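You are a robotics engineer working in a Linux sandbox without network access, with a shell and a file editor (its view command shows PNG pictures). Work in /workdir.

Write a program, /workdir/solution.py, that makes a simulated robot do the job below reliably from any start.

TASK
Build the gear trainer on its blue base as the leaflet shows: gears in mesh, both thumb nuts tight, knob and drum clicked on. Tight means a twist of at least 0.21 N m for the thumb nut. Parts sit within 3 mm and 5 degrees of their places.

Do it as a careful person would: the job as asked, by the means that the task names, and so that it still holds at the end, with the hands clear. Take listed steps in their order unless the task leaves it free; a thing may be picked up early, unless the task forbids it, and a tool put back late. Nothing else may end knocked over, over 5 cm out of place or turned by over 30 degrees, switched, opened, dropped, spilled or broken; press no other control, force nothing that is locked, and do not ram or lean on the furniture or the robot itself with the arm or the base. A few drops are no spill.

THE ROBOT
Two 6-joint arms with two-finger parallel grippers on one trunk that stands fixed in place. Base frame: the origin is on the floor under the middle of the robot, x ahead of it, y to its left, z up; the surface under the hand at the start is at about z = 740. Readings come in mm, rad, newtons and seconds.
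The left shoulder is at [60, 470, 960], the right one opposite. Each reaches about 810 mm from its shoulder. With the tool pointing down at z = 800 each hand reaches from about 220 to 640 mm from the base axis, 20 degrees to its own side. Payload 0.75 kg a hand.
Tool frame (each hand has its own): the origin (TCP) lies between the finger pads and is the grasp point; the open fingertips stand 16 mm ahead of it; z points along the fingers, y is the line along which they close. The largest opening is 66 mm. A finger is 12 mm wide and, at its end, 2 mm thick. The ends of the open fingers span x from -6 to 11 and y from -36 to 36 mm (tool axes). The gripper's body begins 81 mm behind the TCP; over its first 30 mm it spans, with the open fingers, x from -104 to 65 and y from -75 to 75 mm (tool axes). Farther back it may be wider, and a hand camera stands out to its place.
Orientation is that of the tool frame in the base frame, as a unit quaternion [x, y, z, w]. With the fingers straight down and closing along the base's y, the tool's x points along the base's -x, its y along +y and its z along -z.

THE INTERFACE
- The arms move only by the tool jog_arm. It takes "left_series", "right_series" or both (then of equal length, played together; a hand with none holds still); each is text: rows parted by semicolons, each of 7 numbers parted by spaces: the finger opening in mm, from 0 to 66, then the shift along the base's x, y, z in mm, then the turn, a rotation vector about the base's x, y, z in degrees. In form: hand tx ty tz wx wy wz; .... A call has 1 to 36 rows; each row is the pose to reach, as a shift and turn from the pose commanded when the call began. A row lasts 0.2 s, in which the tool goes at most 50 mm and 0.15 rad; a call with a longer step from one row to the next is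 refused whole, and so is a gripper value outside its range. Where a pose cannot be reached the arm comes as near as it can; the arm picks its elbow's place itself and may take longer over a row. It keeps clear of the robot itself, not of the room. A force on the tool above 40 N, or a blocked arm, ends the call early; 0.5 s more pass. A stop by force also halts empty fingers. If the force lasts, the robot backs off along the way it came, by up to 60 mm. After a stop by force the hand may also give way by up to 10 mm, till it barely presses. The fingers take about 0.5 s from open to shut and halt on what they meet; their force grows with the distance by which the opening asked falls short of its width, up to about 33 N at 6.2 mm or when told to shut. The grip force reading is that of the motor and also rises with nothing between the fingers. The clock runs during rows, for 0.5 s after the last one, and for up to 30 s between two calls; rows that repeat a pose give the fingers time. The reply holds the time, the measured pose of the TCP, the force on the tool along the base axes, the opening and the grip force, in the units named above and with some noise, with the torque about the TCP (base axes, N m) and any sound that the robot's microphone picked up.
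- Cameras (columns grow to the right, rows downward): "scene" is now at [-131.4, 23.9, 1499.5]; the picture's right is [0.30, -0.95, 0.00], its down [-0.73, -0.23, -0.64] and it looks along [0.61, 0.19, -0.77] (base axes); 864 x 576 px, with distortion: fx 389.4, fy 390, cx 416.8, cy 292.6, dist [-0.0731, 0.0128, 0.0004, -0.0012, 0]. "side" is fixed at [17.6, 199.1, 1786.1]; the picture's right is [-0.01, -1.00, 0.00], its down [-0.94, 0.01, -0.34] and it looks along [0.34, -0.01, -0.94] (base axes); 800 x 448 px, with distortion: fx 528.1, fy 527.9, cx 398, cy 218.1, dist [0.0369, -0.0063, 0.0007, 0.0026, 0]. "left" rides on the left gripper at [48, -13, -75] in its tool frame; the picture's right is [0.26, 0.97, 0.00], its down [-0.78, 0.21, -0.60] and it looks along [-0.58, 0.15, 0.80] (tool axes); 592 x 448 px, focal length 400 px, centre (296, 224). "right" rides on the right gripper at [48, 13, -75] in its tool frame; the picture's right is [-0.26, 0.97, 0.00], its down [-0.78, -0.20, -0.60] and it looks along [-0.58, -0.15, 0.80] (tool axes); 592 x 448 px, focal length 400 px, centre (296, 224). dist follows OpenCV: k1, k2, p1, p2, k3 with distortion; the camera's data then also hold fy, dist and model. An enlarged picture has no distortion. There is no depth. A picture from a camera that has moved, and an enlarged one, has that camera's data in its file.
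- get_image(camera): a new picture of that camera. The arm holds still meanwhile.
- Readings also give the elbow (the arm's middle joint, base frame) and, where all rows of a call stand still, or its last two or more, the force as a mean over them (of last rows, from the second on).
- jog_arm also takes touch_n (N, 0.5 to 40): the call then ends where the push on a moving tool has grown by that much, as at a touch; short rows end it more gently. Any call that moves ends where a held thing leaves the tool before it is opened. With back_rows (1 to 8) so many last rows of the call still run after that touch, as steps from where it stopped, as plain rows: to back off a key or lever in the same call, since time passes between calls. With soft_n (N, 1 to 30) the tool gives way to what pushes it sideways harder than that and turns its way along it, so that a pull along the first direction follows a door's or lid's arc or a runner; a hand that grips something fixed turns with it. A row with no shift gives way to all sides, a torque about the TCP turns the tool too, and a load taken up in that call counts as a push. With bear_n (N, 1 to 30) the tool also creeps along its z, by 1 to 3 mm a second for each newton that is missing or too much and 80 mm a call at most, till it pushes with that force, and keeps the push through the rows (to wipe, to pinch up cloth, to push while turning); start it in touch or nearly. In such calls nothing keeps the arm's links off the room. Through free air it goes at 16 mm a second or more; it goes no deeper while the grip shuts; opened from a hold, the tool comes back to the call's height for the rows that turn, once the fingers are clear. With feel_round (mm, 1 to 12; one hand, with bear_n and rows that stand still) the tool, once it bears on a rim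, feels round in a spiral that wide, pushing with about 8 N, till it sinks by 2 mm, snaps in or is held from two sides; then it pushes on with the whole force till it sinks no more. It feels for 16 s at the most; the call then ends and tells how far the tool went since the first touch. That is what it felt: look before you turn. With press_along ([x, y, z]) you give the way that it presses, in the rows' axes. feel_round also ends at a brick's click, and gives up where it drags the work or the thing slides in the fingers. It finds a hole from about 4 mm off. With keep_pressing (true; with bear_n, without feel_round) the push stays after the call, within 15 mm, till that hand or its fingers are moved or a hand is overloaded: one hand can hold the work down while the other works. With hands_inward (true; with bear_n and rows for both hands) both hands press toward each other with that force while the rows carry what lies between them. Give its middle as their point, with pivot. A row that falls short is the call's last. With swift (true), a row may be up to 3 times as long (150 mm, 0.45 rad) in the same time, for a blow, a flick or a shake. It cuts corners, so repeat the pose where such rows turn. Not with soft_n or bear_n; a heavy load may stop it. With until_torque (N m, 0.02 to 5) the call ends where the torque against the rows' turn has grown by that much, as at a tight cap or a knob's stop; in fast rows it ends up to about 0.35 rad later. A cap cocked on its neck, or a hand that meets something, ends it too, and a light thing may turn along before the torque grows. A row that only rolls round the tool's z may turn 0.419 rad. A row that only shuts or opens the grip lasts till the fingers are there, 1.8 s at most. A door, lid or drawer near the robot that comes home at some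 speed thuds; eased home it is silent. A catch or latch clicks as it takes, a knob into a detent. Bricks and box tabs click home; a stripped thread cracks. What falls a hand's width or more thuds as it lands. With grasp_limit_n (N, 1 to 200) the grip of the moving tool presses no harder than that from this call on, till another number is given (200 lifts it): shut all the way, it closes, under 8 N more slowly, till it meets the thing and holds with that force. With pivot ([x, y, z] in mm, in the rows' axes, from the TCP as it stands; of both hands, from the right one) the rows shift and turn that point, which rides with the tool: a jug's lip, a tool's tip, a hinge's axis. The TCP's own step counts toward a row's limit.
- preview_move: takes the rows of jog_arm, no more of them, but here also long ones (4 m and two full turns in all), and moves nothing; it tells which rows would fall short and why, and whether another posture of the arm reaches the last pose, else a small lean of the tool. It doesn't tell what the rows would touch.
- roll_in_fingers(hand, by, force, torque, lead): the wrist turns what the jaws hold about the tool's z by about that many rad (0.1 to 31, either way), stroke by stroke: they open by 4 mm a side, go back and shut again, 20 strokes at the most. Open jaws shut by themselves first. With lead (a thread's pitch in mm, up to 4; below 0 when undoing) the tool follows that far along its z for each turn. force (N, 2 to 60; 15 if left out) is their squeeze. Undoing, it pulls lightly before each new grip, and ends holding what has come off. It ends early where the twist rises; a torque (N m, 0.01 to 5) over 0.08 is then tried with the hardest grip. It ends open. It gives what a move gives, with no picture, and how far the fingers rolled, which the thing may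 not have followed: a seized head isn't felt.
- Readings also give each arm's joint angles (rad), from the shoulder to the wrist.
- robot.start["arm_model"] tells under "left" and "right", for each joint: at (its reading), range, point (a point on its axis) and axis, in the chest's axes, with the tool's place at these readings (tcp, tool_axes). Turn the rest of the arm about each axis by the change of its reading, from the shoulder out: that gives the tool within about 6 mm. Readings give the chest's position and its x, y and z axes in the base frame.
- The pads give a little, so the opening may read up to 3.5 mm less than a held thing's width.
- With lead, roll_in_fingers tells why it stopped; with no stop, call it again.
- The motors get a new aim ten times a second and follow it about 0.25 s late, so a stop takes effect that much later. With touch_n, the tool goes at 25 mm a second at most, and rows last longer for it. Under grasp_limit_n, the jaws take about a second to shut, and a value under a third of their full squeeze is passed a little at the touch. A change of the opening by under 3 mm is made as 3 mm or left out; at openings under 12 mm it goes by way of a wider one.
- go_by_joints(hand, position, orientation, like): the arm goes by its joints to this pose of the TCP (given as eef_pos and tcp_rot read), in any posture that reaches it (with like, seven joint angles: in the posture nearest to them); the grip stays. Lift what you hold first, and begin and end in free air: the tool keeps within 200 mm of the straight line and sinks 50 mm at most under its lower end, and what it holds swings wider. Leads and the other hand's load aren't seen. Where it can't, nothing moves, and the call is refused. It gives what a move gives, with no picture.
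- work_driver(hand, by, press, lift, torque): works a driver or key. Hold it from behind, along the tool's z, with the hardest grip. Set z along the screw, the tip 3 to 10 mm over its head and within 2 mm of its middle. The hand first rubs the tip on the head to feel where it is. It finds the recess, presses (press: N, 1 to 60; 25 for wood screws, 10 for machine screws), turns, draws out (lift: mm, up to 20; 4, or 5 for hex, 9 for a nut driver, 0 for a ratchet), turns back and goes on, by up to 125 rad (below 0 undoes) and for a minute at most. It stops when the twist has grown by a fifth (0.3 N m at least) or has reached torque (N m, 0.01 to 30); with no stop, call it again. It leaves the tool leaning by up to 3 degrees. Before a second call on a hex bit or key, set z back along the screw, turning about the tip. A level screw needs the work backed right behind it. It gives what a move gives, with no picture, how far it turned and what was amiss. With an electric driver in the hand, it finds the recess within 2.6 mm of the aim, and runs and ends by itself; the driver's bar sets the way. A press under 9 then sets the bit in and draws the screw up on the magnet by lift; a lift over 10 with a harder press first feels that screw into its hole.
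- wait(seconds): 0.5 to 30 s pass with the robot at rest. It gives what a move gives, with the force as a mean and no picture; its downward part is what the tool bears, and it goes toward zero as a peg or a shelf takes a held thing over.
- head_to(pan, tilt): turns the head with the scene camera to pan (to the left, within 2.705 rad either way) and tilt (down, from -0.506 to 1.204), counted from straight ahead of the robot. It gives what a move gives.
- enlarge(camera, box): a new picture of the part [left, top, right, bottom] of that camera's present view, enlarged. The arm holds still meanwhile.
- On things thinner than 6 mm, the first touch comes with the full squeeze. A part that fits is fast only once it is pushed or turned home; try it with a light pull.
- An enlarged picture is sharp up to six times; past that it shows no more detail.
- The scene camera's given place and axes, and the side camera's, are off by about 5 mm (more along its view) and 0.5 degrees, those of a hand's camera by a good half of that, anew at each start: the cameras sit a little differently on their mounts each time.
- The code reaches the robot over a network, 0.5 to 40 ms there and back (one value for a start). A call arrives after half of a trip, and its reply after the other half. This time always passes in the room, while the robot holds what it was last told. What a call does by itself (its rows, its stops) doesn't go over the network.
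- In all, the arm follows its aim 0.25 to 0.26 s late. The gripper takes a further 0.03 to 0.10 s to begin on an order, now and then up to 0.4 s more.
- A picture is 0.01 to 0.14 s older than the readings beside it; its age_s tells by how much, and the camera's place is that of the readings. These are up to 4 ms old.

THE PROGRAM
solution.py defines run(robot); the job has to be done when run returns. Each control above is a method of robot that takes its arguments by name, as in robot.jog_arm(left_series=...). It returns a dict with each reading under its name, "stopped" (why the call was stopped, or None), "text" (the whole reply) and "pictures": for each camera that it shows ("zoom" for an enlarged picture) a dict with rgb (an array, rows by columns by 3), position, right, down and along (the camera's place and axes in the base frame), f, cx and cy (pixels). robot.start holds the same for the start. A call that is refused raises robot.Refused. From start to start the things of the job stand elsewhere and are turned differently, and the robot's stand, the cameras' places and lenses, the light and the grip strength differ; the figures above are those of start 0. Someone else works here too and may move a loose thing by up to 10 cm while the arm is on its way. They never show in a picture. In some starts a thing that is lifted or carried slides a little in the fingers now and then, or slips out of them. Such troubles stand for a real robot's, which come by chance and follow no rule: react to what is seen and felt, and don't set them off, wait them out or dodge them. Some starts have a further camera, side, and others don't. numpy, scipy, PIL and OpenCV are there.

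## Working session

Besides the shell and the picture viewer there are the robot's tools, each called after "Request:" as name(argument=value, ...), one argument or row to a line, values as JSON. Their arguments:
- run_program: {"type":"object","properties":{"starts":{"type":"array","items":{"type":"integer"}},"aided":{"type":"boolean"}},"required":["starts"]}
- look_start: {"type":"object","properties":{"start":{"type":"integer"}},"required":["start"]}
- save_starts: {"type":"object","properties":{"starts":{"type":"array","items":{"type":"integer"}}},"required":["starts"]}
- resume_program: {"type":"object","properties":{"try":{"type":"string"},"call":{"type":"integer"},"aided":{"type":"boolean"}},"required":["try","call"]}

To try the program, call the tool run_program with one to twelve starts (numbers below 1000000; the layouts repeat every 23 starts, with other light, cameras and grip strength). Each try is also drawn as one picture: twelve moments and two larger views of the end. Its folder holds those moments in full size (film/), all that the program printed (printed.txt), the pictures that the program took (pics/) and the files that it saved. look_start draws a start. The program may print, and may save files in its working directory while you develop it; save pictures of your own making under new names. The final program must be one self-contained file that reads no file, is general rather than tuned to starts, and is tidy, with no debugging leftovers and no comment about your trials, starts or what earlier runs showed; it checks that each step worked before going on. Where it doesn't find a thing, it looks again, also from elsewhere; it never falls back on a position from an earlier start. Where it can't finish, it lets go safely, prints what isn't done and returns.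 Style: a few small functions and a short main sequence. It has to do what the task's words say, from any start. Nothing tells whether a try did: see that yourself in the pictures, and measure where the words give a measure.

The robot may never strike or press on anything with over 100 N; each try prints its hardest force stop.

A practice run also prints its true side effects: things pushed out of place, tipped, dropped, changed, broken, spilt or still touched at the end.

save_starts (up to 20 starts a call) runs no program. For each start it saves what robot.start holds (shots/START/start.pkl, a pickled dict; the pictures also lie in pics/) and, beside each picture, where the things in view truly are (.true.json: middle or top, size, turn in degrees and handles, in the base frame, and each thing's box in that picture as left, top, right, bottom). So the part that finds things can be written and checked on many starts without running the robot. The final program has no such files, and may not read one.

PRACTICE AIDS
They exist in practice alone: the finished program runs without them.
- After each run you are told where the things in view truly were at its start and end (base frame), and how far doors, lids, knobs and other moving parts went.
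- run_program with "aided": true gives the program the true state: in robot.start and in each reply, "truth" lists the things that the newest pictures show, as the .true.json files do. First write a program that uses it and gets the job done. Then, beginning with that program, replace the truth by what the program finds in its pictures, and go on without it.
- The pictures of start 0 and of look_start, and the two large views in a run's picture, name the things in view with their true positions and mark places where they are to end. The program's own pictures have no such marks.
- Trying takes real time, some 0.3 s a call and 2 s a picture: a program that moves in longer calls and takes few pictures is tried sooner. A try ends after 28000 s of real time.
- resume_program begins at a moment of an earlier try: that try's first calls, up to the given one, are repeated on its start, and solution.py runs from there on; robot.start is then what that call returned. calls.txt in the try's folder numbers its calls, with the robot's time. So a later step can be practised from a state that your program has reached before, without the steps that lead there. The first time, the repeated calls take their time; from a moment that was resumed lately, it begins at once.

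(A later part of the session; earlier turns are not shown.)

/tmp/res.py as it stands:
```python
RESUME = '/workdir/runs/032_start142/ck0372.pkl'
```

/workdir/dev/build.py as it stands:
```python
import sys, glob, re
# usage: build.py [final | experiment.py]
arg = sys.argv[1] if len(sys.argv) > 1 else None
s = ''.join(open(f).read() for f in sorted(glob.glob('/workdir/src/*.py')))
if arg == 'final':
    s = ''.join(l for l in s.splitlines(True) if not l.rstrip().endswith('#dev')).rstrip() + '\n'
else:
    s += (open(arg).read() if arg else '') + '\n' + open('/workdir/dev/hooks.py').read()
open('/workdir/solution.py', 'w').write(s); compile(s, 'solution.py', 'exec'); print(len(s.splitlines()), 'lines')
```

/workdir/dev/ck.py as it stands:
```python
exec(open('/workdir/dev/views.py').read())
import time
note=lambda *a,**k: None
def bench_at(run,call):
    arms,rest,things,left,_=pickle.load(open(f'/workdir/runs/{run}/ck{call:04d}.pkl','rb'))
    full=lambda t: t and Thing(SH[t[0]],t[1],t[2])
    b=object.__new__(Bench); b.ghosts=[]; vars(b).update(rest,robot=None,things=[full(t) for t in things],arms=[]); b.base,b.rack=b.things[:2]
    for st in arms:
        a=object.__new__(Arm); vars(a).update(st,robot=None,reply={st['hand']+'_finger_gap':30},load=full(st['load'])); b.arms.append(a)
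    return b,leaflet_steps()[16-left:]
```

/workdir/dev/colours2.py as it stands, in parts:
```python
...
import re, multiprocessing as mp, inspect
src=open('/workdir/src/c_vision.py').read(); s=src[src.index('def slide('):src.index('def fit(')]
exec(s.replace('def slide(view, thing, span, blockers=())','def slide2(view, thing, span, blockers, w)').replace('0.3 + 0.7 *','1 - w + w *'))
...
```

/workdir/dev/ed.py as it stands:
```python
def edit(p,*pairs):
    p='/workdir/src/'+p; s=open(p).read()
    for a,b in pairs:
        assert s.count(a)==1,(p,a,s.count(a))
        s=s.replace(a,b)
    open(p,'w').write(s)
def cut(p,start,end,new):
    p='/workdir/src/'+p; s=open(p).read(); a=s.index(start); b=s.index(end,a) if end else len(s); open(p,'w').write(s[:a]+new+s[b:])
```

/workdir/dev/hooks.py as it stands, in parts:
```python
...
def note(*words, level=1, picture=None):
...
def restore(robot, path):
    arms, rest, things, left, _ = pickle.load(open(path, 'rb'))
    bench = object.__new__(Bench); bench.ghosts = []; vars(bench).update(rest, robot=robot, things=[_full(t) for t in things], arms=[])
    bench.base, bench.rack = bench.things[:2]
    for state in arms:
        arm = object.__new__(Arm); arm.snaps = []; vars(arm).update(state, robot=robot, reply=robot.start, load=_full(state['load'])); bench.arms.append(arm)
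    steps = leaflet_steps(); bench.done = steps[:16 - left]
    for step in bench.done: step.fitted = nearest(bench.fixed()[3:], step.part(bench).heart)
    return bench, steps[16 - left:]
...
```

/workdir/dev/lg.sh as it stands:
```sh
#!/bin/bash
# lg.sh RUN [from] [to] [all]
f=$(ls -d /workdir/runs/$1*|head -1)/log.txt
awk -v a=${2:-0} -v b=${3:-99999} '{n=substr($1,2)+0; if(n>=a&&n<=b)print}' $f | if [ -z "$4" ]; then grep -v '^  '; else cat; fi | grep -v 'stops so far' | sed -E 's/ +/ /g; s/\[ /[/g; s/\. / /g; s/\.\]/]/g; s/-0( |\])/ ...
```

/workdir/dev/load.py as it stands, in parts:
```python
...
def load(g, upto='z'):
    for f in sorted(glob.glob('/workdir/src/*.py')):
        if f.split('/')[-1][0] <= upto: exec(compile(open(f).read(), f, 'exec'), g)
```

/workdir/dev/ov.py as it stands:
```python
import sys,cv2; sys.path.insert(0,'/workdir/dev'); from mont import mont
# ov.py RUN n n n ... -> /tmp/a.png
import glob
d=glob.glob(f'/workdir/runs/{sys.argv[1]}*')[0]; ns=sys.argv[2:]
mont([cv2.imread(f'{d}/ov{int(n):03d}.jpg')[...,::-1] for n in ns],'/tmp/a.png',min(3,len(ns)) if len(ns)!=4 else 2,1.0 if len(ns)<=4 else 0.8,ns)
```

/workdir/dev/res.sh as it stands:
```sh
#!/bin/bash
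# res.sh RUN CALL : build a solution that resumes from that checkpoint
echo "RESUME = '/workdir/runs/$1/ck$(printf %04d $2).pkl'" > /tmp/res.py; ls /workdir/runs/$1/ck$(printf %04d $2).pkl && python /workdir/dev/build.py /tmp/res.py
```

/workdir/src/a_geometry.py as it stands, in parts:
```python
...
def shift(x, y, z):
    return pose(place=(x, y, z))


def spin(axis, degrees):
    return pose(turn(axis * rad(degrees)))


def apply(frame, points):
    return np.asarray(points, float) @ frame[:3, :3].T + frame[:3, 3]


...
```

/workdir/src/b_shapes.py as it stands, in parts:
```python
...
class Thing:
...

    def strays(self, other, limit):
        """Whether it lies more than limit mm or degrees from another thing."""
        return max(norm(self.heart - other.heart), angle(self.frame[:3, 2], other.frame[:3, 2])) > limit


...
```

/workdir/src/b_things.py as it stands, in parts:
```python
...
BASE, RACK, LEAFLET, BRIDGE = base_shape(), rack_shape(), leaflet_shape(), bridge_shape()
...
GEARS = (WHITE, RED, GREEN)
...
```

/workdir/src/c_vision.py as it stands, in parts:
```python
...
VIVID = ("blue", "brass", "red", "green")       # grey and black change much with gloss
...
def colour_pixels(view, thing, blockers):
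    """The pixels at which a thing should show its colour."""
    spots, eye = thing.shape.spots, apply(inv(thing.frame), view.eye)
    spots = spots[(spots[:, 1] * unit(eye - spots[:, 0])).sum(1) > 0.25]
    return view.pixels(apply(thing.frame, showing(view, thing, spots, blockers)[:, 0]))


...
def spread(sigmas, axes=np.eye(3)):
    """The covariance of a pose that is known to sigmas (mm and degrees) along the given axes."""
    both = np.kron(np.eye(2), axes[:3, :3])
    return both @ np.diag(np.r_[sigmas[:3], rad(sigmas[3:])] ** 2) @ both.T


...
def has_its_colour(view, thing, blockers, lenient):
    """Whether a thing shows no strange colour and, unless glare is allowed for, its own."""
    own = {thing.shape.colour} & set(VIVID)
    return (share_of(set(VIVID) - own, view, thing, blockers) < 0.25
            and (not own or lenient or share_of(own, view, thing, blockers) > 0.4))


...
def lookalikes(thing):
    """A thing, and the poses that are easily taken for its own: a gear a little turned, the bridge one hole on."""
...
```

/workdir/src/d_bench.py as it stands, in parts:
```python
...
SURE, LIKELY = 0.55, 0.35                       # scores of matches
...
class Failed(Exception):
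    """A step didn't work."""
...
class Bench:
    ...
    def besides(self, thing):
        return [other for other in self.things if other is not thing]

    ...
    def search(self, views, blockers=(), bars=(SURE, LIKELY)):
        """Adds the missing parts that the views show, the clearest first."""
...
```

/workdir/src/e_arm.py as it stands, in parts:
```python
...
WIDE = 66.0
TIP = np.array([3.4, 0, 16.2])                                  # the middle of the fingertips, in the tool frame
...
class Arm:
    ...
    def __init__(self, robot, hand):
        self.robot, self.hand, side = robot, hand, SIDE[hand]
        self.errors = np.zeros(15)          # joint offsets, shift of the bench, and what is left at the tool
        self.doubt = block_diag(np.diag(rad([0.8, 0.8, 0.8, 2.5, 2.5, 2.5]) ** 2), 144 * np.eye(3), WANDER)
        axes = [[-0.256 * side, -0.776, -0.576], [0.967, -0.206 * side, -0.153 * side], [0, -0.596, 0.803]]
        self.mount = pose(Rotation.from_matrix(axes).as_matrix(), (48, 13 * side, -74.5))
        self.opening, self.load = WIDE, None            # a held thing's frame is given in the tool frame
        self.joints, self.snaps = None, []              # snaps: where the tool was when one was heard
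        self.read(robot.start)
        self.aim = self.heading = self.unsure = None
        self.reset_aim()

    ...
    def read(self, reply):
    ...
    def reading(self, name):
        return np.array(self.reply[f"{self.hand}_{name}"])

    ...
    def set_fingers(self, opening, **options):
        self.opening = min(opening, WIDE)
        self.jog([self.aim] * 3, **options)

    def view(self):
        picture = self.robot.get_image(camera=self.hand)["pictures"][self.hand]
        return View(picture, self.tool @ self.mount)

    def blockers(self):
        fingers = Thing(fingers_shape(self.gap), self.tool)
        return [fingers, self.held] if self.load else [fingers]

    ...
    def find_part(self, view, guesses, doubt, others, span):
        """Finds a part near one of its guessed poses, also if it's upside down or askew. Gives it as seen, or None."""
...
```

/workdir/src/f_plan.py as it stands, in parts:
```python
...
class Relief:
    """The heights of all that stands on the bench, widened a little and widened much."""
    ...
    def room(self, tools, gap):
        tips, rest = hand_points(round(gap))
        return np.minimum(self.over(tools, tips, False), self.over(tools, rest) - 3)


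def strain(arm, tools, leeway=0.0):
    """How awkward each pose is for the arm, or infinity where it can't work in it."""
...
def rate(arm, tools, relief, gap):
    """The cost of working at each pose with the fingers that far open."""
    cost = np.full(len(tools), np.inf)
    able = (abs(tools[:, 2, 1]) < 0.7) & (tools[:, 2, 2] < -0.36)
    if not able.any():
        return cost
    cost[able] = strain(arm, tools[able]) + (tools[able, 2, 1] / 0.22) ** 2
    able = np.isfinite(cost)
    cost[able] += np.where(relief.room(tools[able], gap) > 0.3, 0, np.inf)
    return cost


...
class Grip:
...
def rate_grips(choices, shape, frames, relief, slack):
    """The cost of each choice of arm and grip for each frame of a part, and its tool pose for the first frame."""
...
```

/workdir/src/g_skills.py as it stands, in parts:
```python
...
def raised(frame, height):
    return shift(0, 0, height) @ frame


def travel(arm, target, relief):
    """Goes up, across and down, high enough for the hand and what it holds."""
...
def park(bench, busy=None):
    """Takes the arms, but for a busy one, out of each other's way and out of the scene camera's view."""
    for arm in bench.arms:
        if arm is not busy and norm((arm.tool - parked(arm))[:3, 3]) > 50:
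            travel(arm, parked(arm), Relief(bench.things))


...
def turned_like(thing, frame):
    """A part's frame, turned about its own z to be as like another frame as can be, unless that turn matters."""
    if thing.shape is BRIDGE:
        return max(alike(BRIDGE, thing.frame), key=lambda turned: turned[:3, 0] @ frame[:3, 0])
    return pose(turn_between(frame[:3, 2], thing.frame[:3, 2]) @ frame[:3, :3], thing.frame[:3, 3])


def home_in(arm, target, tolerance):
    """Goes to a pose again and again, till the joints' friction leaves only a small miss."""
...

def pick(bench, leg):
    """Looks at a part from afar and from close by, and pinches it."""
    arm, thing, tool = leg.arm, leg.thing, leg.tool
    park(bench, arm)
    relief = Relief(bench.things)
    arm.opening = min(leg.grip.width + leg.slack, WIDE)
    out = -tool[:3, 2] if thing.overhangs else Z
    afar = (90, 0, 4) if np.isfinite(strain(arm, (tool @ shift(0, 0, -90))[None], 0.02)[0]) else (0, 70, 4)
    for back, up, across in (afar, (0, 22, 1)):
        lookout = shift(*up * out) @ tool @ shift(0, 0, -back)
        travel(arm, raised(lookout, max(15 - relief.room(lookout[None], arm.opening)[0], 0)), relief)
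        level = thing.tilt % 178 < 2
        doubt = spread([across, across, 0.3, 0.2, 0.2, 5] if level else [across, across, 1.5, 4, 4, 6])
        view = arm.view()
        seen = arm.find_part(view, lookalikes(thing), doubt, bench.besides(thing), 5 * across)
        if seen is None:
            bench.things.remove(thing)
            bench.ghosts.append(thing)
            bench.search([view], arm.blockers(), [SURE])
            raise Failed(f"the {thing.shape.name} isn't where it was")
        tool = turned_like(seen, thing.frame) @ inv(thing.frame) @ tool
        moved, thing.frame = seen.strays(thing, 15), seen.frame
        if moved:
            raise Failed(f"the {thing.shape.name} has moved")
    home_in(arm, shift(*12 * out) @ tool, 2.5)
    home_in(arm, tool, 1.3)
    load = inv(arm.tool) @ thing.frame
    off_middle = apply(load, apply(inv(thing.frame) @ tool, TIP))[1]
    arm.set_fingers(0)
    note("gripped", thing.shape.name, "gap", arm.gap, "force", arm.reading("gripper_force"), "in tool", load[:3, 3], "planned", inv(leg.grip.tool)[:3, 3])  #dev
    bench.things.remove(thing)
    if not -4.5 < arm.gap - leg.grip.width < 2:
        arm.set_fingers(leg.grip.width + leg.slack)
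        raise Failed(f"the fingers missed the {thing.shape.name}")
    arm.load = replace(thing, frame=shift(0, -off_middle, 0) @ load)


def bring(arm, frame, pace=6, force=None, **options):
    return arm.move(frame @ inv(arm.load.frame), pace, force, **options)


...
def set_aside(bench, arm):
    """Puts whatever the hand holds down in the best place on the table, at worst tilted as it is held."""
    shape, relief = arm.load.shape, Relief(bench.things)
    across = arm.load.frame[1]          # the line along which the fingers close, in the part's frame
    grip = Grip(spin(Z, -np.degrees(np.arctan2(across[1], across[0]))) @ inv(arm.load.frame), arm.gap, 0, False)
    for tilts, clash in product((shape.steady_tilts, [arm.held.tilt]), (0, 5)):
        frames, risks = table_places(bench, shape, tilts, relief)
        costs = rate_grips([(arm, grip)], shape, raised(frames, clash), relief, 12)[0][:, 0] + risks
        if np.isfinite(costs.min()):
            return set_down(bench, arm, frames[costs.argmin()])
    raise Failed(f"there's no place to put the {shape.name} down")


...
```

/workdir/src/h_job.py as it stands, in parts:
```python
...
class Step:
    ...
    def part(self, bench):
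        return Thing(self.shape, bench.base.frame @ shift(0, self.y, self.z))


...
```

```bash
cd /workdir; cat > /tmp/e2.py <<'EOF'
exec(open('/workdir/dev/ed.py').read())
edit('c_vision.py',('''    """Whether a thing shows no strange colour and, unless glare is allowed for, its own."""
    own = {thing.shape.colour} & set(VIVID)
''','''    """Whether a thing shows no strange colour and its own, unless glare is allowed for or only a shaft is in view."""
    own = {thing.shape.colour} & set(VIVID)
    lenient = lenient or (thing.shape in GEARS and len(colour_pixels(view, thing, blockers)) < 4)
'''))
edit('e_arm.py',("        self.joints, self.snaps = None, []              # snaps: where the tool was when one was heard\n",
"        self.snaps, self.misses = [], []                # where the tool was at each snap, and each pick that failed\n        self.joints = None\n"))
edit('f_plan.py',("    able = np.isfinite(cost)\n","    for miss in arm.misses:\n        cost += 6 * (norm((tools - miss)[:, :3, 3], axis=1) < 15) * (tools[:, :3, 0] @ miss[:3, 0] > 0.8)\n    able = np.isfinite(cost)\n"))
edit('g_skills.py',("            bench.ghosts.append(thing)\n","            bench.ghosts.append(thing)\n            arm.misses.append(tool)\n"),
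("        arm.set_fingers(leg.grip.width + leg.slack)\n","        arm.misses.append(tool)\n        arm.set_fingers(leg.grip.width + leg.slack)\n"),
('''    across = arm.load.frame[1]          # the line along which the fingers close, in the part's frame
    grip = Grip(spin(Z, -np.degrees(np.arctan2(across[1], across[0]))) @ inv(arm.load.frame), arm.gap, 0, False)
''','''    choices = [(arm, Grip(spin(Z, degrees) @ inv(arm.load.frame), arm.gap, 0, False))
               for degrees in range(0, 180, 180 if shape is BRIDGE else 10)]
'''),("costs = rate_grips([(arm, grip)], shape, raised(frames, clash), relief, 12)[0][:, 0] + risks","costs = rate_grips(choices, shape, raised(frames, clash), relief, 12)[0].min(1) + risks"))
EOF
python /tmp/e2.py; sed -i 's/arm = object.__new__(Arm); arm.snaps = \[\];/arm = object.__new__(Arm); arm.snaps = []; arm.misses = [];/' dev/hooks.py; sed -i 's/a=object.__new__(Arm); /a=object.__new__(Arm); a.misses=[]; /' dev/ck.py; ls runs/034_start161/ck* | sed -n 4,8p; bash dev/res.sh 034_start162 199
```

```text
runs/034_start161/ck0082.pkl
runs/034_start161/ck0102.pkl
runs/034_start161/ck0120.pkl
runs/034_start161/ck0131.pkl
runs/034_start161/ck0144.pkl
/workdir/runs/034_start162/ck0199.pkl
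1948 lines
```

Request:
resume_program(
  try="034_start162",
  call=199,
)

```text
start 162: the program ran to its end; ended at 1645 s after 564 calls; force stops 0; side effects: none; picture: runs/036_start162/film.png
truly, at the start (base frame, mm): brass bush middle [239.0, 271.0, 748.0], turned -106.0 degrees; brass bush middle [401.0, 433.0, 748.0], turned -141.0 degrees; brass bush middle [569.0, 236.0, 748.0], turned 49.0 degrees; brass bush middle [605.0, 365.0, 748.0], turned -138.0 degrees; brass bush middle [358.0, 253.0, 748.0], turned 134.0 degrees; brass bush middle [283.0, 417.0, 748.0], turned -121.0 degrees; red gear shaft middle [315.0, 160.0, 756.0], turned -49.0 degrees; white gear shaft middle [314.0, 336.0, 776.0], turned 71.0 degrees; green gear shaft middle [573.0, 140.0, 782.0], turned 31.0 degrees; bearing bridge middle [259.0, 18.0, 745.0], turned 98.0 degrees; spacer pillar middle [608.0, 17.0, 762.0], turned -61.0 degrees; spacer pillar middle [371.0, -353.0, 762.0], turned -176.0 degrees; thumb nut middle [253.0, -292.0, 747.0], turned -144.0 degrees; thumb nut middle [539.0, 34.0, 747.0], turned 7.0 degrees; hand knob middle [436.0, -266.0, 748.0], turned -120.0 degrees; output drum middle [652.0, -110.0, 748.0], turned 38.0 degrees
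truly, at the end (base frame, mm): brass bush middle [447.0, 108.0, 811.0], turned -106.0 degrees; brass bush middle [447.0, 108.0, 757.0], turned -176.0 degrees; brass bush middle [447.0, 12.0, 757.0], turned 180.0 degrees; brass bush middle [447.0, 60.0, 811.0], turned 154.0 degrees; brass bush middle [447.0, 12.0, 811.0], turned -36.0 degrees; red gear shaft middle [447.0, 107.0, 792.0], turned -74.0 degrees; white gear shaft middle [447.0, 60.0, 786.0], turned 25.0 degrees; green gear shaft middle [447.0, 12.0, 792.0], turned 40.0 degrees; bearing bridge middle [447.0, 60.0, 806.0], turned 90.0 degrees; spacer pillar middle [447.0, 164.0, 780.0], turned -141.0 degrees; spacer pillar middle [447.0, -45.0, 780.0], turned 167.0 degrees; thumb nut middle [447.0, -44.0, 818.0], turned 115.0 degrees; thumb nut middle [447.0, 164.0, 818.0], turned 3.0 degrees; hand knob middle [447.0, 107.0, 831.0], turned 153.0 degrees; output drum middle [447.0, 12.0, 831.0], turned 88.0 degrees; red lead middle [309.0, -540.0, 743.0]
Trying again: the bush isn't where it was
Trying again: the thumb nut slipped out of the fingers
```

```bash
cd /workdir; bash dev/lg.sh 036_start162 0 110 | grep -E "LEG|gripped|load|DONE|TROUBLE" | cut -c1-170; bash dev/res.sh 034_start161 131
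```

```text
c0 t0 LEG green gear -48.00 [630.9 69.2 771.1] tilt 122.13 left 48.86 [381 103.9 792.5] lean 27.87 slack 18
c8 t414 gripped green gear gap 11.00 force 33.00 in tool [2.3 -0.4 6.4] planned [1.4 0 6.4]
c12 t425 load left green gear first 0.55 score 0.55 off (tool) [0.1 0 0 0 -0.1 0 ] [ov005 n12]
c14 t428 load left green gear first 0.57 score 0.57 off (tool) [0 0 0 0 0 -0.1] [ov007 n14]
c20 t436 LEG green gear -48.00 [348.8 103.9 770.8] tilt 124.00 left 18.48 [348.7 388.3 744.7] lean -24.00 slack 18
c27 t450 gripped green gear gap 11.00 force 33.20 in tool [-70 0.2 -0.2] planned [-69.7 0 -0.7]
c30 t458 load left green gear first 0.59 score 0.59 off (tool) [0.1 0 0 0 0 -0.5] [ov011 n30]
c32 t460 load left green gear first 0.64 score 0.64 off (tool) [0 0 0 0 0 0] [ov013 n32]
c37 t467 LEG green gear -48.00 [348.7 418.9 768.7] tilt 52.00 left 1.81 last lean 37.00 slack 18
c45 t483 gripped green gear gap 11.00 force 33.20 in tool [22.7 0.5 81 ] planned [22.7 0 80.7]
c48 t493 load left green gear first 0.66 score 0.66 off (tool) [-0.1 0 0 0 0.1 -0.3] [ov017 n48]
c50 t495 load left green gear first 0.67 score 0.67 off (tool) [0 0 0 0 0 -0.1] [ov019 n50]
c57 t504 DONE green gear 0.15 0.14 0.36
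c57 t504 LEG pillar 104.00 [616.4 16.4 761.4] tilt 0.32 left 6.94 last lean 45.22 slack 18
c70 t530 gripped pillar gap 18.70 force 33.20 in tool [-16.3 0 33 ] planned [-19 0 34.1]
c73 t537 load left pillar first 0.63 score 0.63 off (tool) [0.1 0 0 0 0 0.1] [ov025 n73]
c75 t539 load left pillar first 0.63 score 0.63 off (tool) [0 0 0 0 0 0.3] [ov027 n75]
c89 t559 DONE pillar 0.13 0.47 0.37
c89 t559 LEG pillar -104.00 [378.3 -354.1 761.4] tilt 0.28 right 0.49 last lean -9.83 slack 18
c100 t585 gripped pillar gap 18.70 force 33.20 in tool [9.3 -1 40.7] planned [9.2 0 41.4]
c103 t592 load right pillar first 0.46 score 0.48 off (tool) [0.8 -0.1 -0.8 -0.4 0 0.5] [ov033 n103]
c105 t594 load right pillar first 0.60 score 0.60 off (tool) [0 0 0 0 0 -0.1] [ov035 n105]
/workdir/runs/034_start161/ck0131.pkl
1948 lines
```

Request:
resume_program(
  try="034_start161",
  call=131,
)

```text
start 161: the program ran to its end; ended at 1566 s after 569 calls; force stops 0; side effects: none; picture: runs/037_start161/film.png
truly, at the start (base frame, mm): brass bush middle [346.0, 116.0, 748.0], turned -64.0 degrees; brass bush middle [357.0, 585.0, 748.0], turned 105.0 degrees; brass bush middle [256.0, 364.0, 748.0], turned -83.0 degrees; brass bush middle [583.0, 382.0, 748.0], turned 131.0 degrees; brass bush middle [362.0, 168.0, 748.0], turned 103.0 degrees; brass bush middle [713.0, 482.0, 748.0], turned -30.0 degrees; red gear shaft middle [290.0, 456.0, 782.0], turned -151.0 degrees; white gear shaft middle [336.0, 300.0, 776.0], turned 109.0 degrees; green gear shaft middle [473.0, 373.0, 782.0], turned -105.0 degrees; bearing bridge middle [578.0, 159.0, 745.0], turned -98.0 degrees; spacer pillar middle [484.0, -102.0, 762.0], turned -17.0 degrees; spacer pillar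 middle [424.0, -59.0, 762.0], turned 155.0 degrees; thumb nut middle [285.0, -9.0, 747.0], turned -87.0 degrees; thumb nut middle [575.0, -24.0, 747.0], turned -147.0 degrees; hand knob middle [300.0, -184.0, 748.0], turned 111.0 degrees; output drum middle [431.0, -128.0, 748.0], turned 168.0 degrees
truly, at the end (base frame, mm): brass bush middle [447.0, 112.0, 757.0], turned -78.0 degrees; brass bush middle [447.0, 160.0, 811.0], turned 45.0 degrees; brass bush middle [447.0, 207.0, 811.0], turned -96.0 degrees; brass bush middle [447.0, 160.0, 757.0], turned 100.0 degrees; brass bush middle [447.0, 208.0, 757.0], turned 116.0 degrees; brass bush middle [447.0, 112.0, 811.0], turned -70.0 degrees; red gear shaft middle [447.0, 207.0, 792.0], turned -38.0 degrees; white gear shaft middle [446.0, 160.0, 786.0], turned 93.0 degrees; green gear shaft middle [447.0, 112.0, 792.0], turned -144.0 degrees; bearing bridge middle [447.0, 160.0, 806.0], turned -90.0 degrees; spacer pillar middle [447.0, 56.0, 780.0], turned 47.0 degrees; spacer pillar middle [447.0, 264.0, 780.0], turned 106.0 degrees; thumb nut middle [447.0, 264.0, 818.0], turned -46.0 degrees; thumb nut middle [447.0, 56.0, 818.0], turned -134.0 degrees; hand knob middle [447.0, 207.0, 831.0], turned 31.0 degrees; output drum middle [447.0, 112.0, 831.0], turned -96.0 degrees
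Trying again: no red gear is to be found
Trying again: the red gear isn't where it was
```

```bash
cd /workdir; bash dev/lg.sh 037_start161 0 50 | cut -c1-170
```

```text
c0 t0 CHECKPOINT 4 cpu 0.09
c0 t0 TROUBLE no red gear is to be found
c0 t0 CHECKPOINT 4 cpu 1.20
c2 t296 sight left base span 2.64 rough 0.50 score 0.88 n 341 tilt 0.03 off [0.3 0 0 0 0 0 ] [ov001 n2]
c2 t296 sight left red gear span 12.76 rough 0.05 score 0.09 n 164 tilt 0.89 off [-0.2 0.1 -11.4 -0.2 -0.9 -1.9] [ov002 n2]
c2 t296 sight left red gear span 37.76 rough 0.12 score 0.34 n 134 tilt 23.00 off [-4 -0.1 -8.5 -13.6 -18.5 -2.6] [ov003 n2]
c10 t305 LEG red gear 48.00 [339.5 408.1 759.7] tilt 105.02 left 22.30 [277.4 -81.8 766.4] lean 5.02 slack 18
c13 t317 sight left red gear span 20 rough 0.50 score 0.49 n 66 tilt 104.38 off [2.3 2.1 0.1 -0.5 -0.4 -1.2] [ov004 n13]
c15 t320 sight left red gear span 5.88 rough 0.55 score 0.62 n 84 tilt 103.02 off [-1.2 -1.6 -0.1 -1 -1 -0.4] [ov005 n15]
c18 t324 gripped red gear gap 10.90 force 33.00 in tool [76.2 0.2 -1.5] planned [76.5 0 -0.7]
c18 t324 turn 1.38 clash 0.00
c21 t333 sight left base span 3.49 rough 0.50 score 0.24 n 29 tilt 0.02 off [-0.3 0.1 -0.2 0 0 0 ] [ov006 n21]
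c21 t333 load left red gear first 0.32 score 0.55 off (tool) [-0.2 -0.1 -1.6 0 0.5 -0.1] [ov007 n21]
c23 t335 sight left base span 3.49 rough 0.46 score 0.14 n 23 tilt 0.01 off [-0.2 0.1 -0.1 0 0 0 ] [ov008 n23]
c23 t335 load left red gear first 0.59 score 0.59 off (tool) [0 0 0 0 0 0] [ov009 n23]
c28 t342 LEG red gear 48.00 [293.8 -65.5 760.6] tilt 104.00 left 8.70 last lean -54.00 slack 18
c32 t355 sight left red gear span 20 rough 0.27 score 0.15 n 25 tilt 104.14 off [0.9 -0.3 -0.1 0.2 0.4 0 ] [ov010 n32]
c32 t355 sight left red gear span 37.91 rough 0.42 score 0.00 n 0 tilt 100.57 off [6.3 0.3 -9.9 2.3 -2.6 2.3] [ov011 n32]
c32 t355 TROUBLE the red gear isn't where it was
c32 t355 CHECKPOINT 4 cpu 11.55
c35 t363 sight left base span 2.61 rough 0.51 score 0.87 n 335 tilt 0.06 off [0.4 0 0.1 0 0 0 ] [ov012 n35]
c35 t363 sight left red gear span 12.76 rough 0.05 score 0.10 n 173 tilt 0.61 off [-0.2 -0.1 -4.4 0.4 -0.4 -5 ] [ov013 n35]
c35 t363 sight left red gear span 37.76 rough 0.11 score 0.33 n 132 tilt 21.13 off [-4 0.1 -11.2 -13.7 -16 3.4] [ov014 n35]
c43 t372 LEG red gear 48.00 [304.7 -75.1 760.7] tilt 104.42 left 9.03 last lean -39.42 slack 18
c46 t386 sight left red gear span 20 rough 0.26 score 0.57 n 208 tilt 104.33 off [-0.6 1.5 -0.3 -1.7 -2.6 0.9] [ov015 n46]
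c48 t389 sight left red gear span 5.97 rough 0.54 score 0.74 n 189 tilt 104.48 off [0 0.2 0 -0.4 -0.3 0.1] [ov016 n48]
```

```bash
cd /workdir; python dev/ov.py 037_start161 9 10 15 16
```

```text
(no output)
```

View /tmp/a.png

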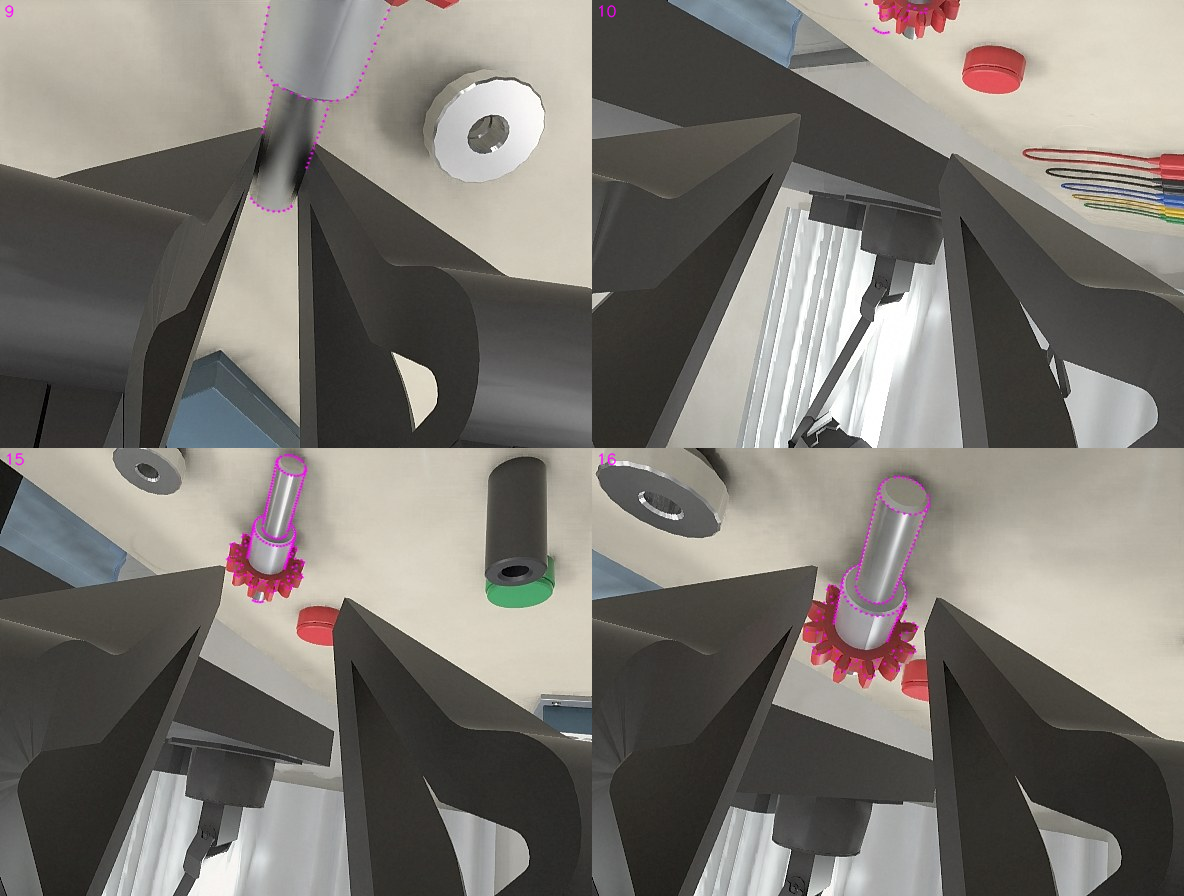

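```bash
cd /workdir; cat > /tmp/e3.py <<'EOF'
exec(open('/workdir/dev/ed.py').read())
cut('g_skills.py','def pick(bench, leg):','def bring(','''def lookout(arm, tool, thing, relief, close):
    """A free pose close over a grip, or farther back from it, from which the hand's camera sees the part."""
    offsets = [(0, (0, 22))] if close else product((0, 35), ((90, 0), (0, 70), (50, 0), (0, 40)))
    stands = np.array([shift(*up * thing.way_out(tool)) @ tool @ shift(aside, 0, -back) for aside, (back, up) in offsets])
    stands[:, 2, 3] += np.maximum(15 - relief.room(stands, arm.opening), 0)
    _, down, ahead = np.array([apply(inv(stand @ arm.mount), thing.heart) for stand in stands]).T
    return stands[np.argmin(2 * np.isinf(strain(arm, stands, 0.02)) + (down < -0.48 * ahead))]


def approach(bench, arm, thing, tool):
    """Looks at a part from afar and from close by. Gives the tool's pose for the grip as the part really lies."""
    relief = Relief(bench.things)
    for across in (4, 1):
        travel(arm, lookout(arm, tool, thing, relief, across == 1), relief)
        level = thing.tilt % 178 < 2
        doubt = spread([across, across, 0.3, 0.2, 0.2, 5] if level else [across, across, 1.5, 4, 4, 6])
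        view = arm.view()
        seen = arm.find_part(view, lookalikes(thing), doubt, bench.besides(thing), 5 * across)
        if seen is None:
            bench.things.remove(thing)
            bench.ghosts.append(thing)
            arm.misses.append(tool)
            bench.search([view], arm.blockers(), [SURE])
            raise Failed(f"the {thing.shape.name} isn't where it was")
        tool = turned_like(seen, thing.frame) @ inv(thing.frame) @ tool
        moved, thing.frame = seen.strays(thing, 15), seen.frame
        if moved:
            raise Failed(f"the {thing.shape.name} has moved")
    return tool


def pick(bench, leg):
    """Pinches a part, and checks that the fingers hold it."""
    arm, thing = leg.arm, leg.thing
    park(bench, arm)
    arm.opening = min(leg.grip.width + leg.slack, WIDE)
    tool = approach(bench, arm, thing, leg.tool)
    home_in(arm, shift(*12 * thing.way_out(tool)) @ tool, 2.5)
    home_in(arm, tool, 1.3)
    load = inv(arm.tool) @ thing.frame
    off_middle = apply(load, apply(inv(thing.frame) @ tool, TIP))[1]
    arm.set_fingers(0)
    note("gripped", thing.shape.name, "gap", arm.gap, "force", arm.reading("gripper_force"), "in tool", load[:3, 3], "planned", inv(leg.grip.tool)[:3, 3])  #dev
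    bench.things.remove(thing)
    if not -4.5 < arm.gap - leg.grip.width < 2:
        arm.misses.append(tool)
        arm.set_fingers(leg.grip.width + leg.slack)
        raise Failed(f"the fingers missed the {thing.shape.name}")
    arm.load = replace(thing, frame=shift(0, -off_middle, 0) @ load)


''')
edit('b_shapes.py',('''    def strays(self''','''    def way_out(self, tool):
        """The direction in which fingers at the tool's pose come clear of it."""
        return -tool[:3, 2] if self.overhangs else Z

    def strays(self'''))
EOF
python /tmp/e3.py; python dev/build.py; awk 'length>120 && !/#dev/ {print FILENAME": "FNR": "length}' src/*.py | wc -l
```

```text
1963 lines
8
```

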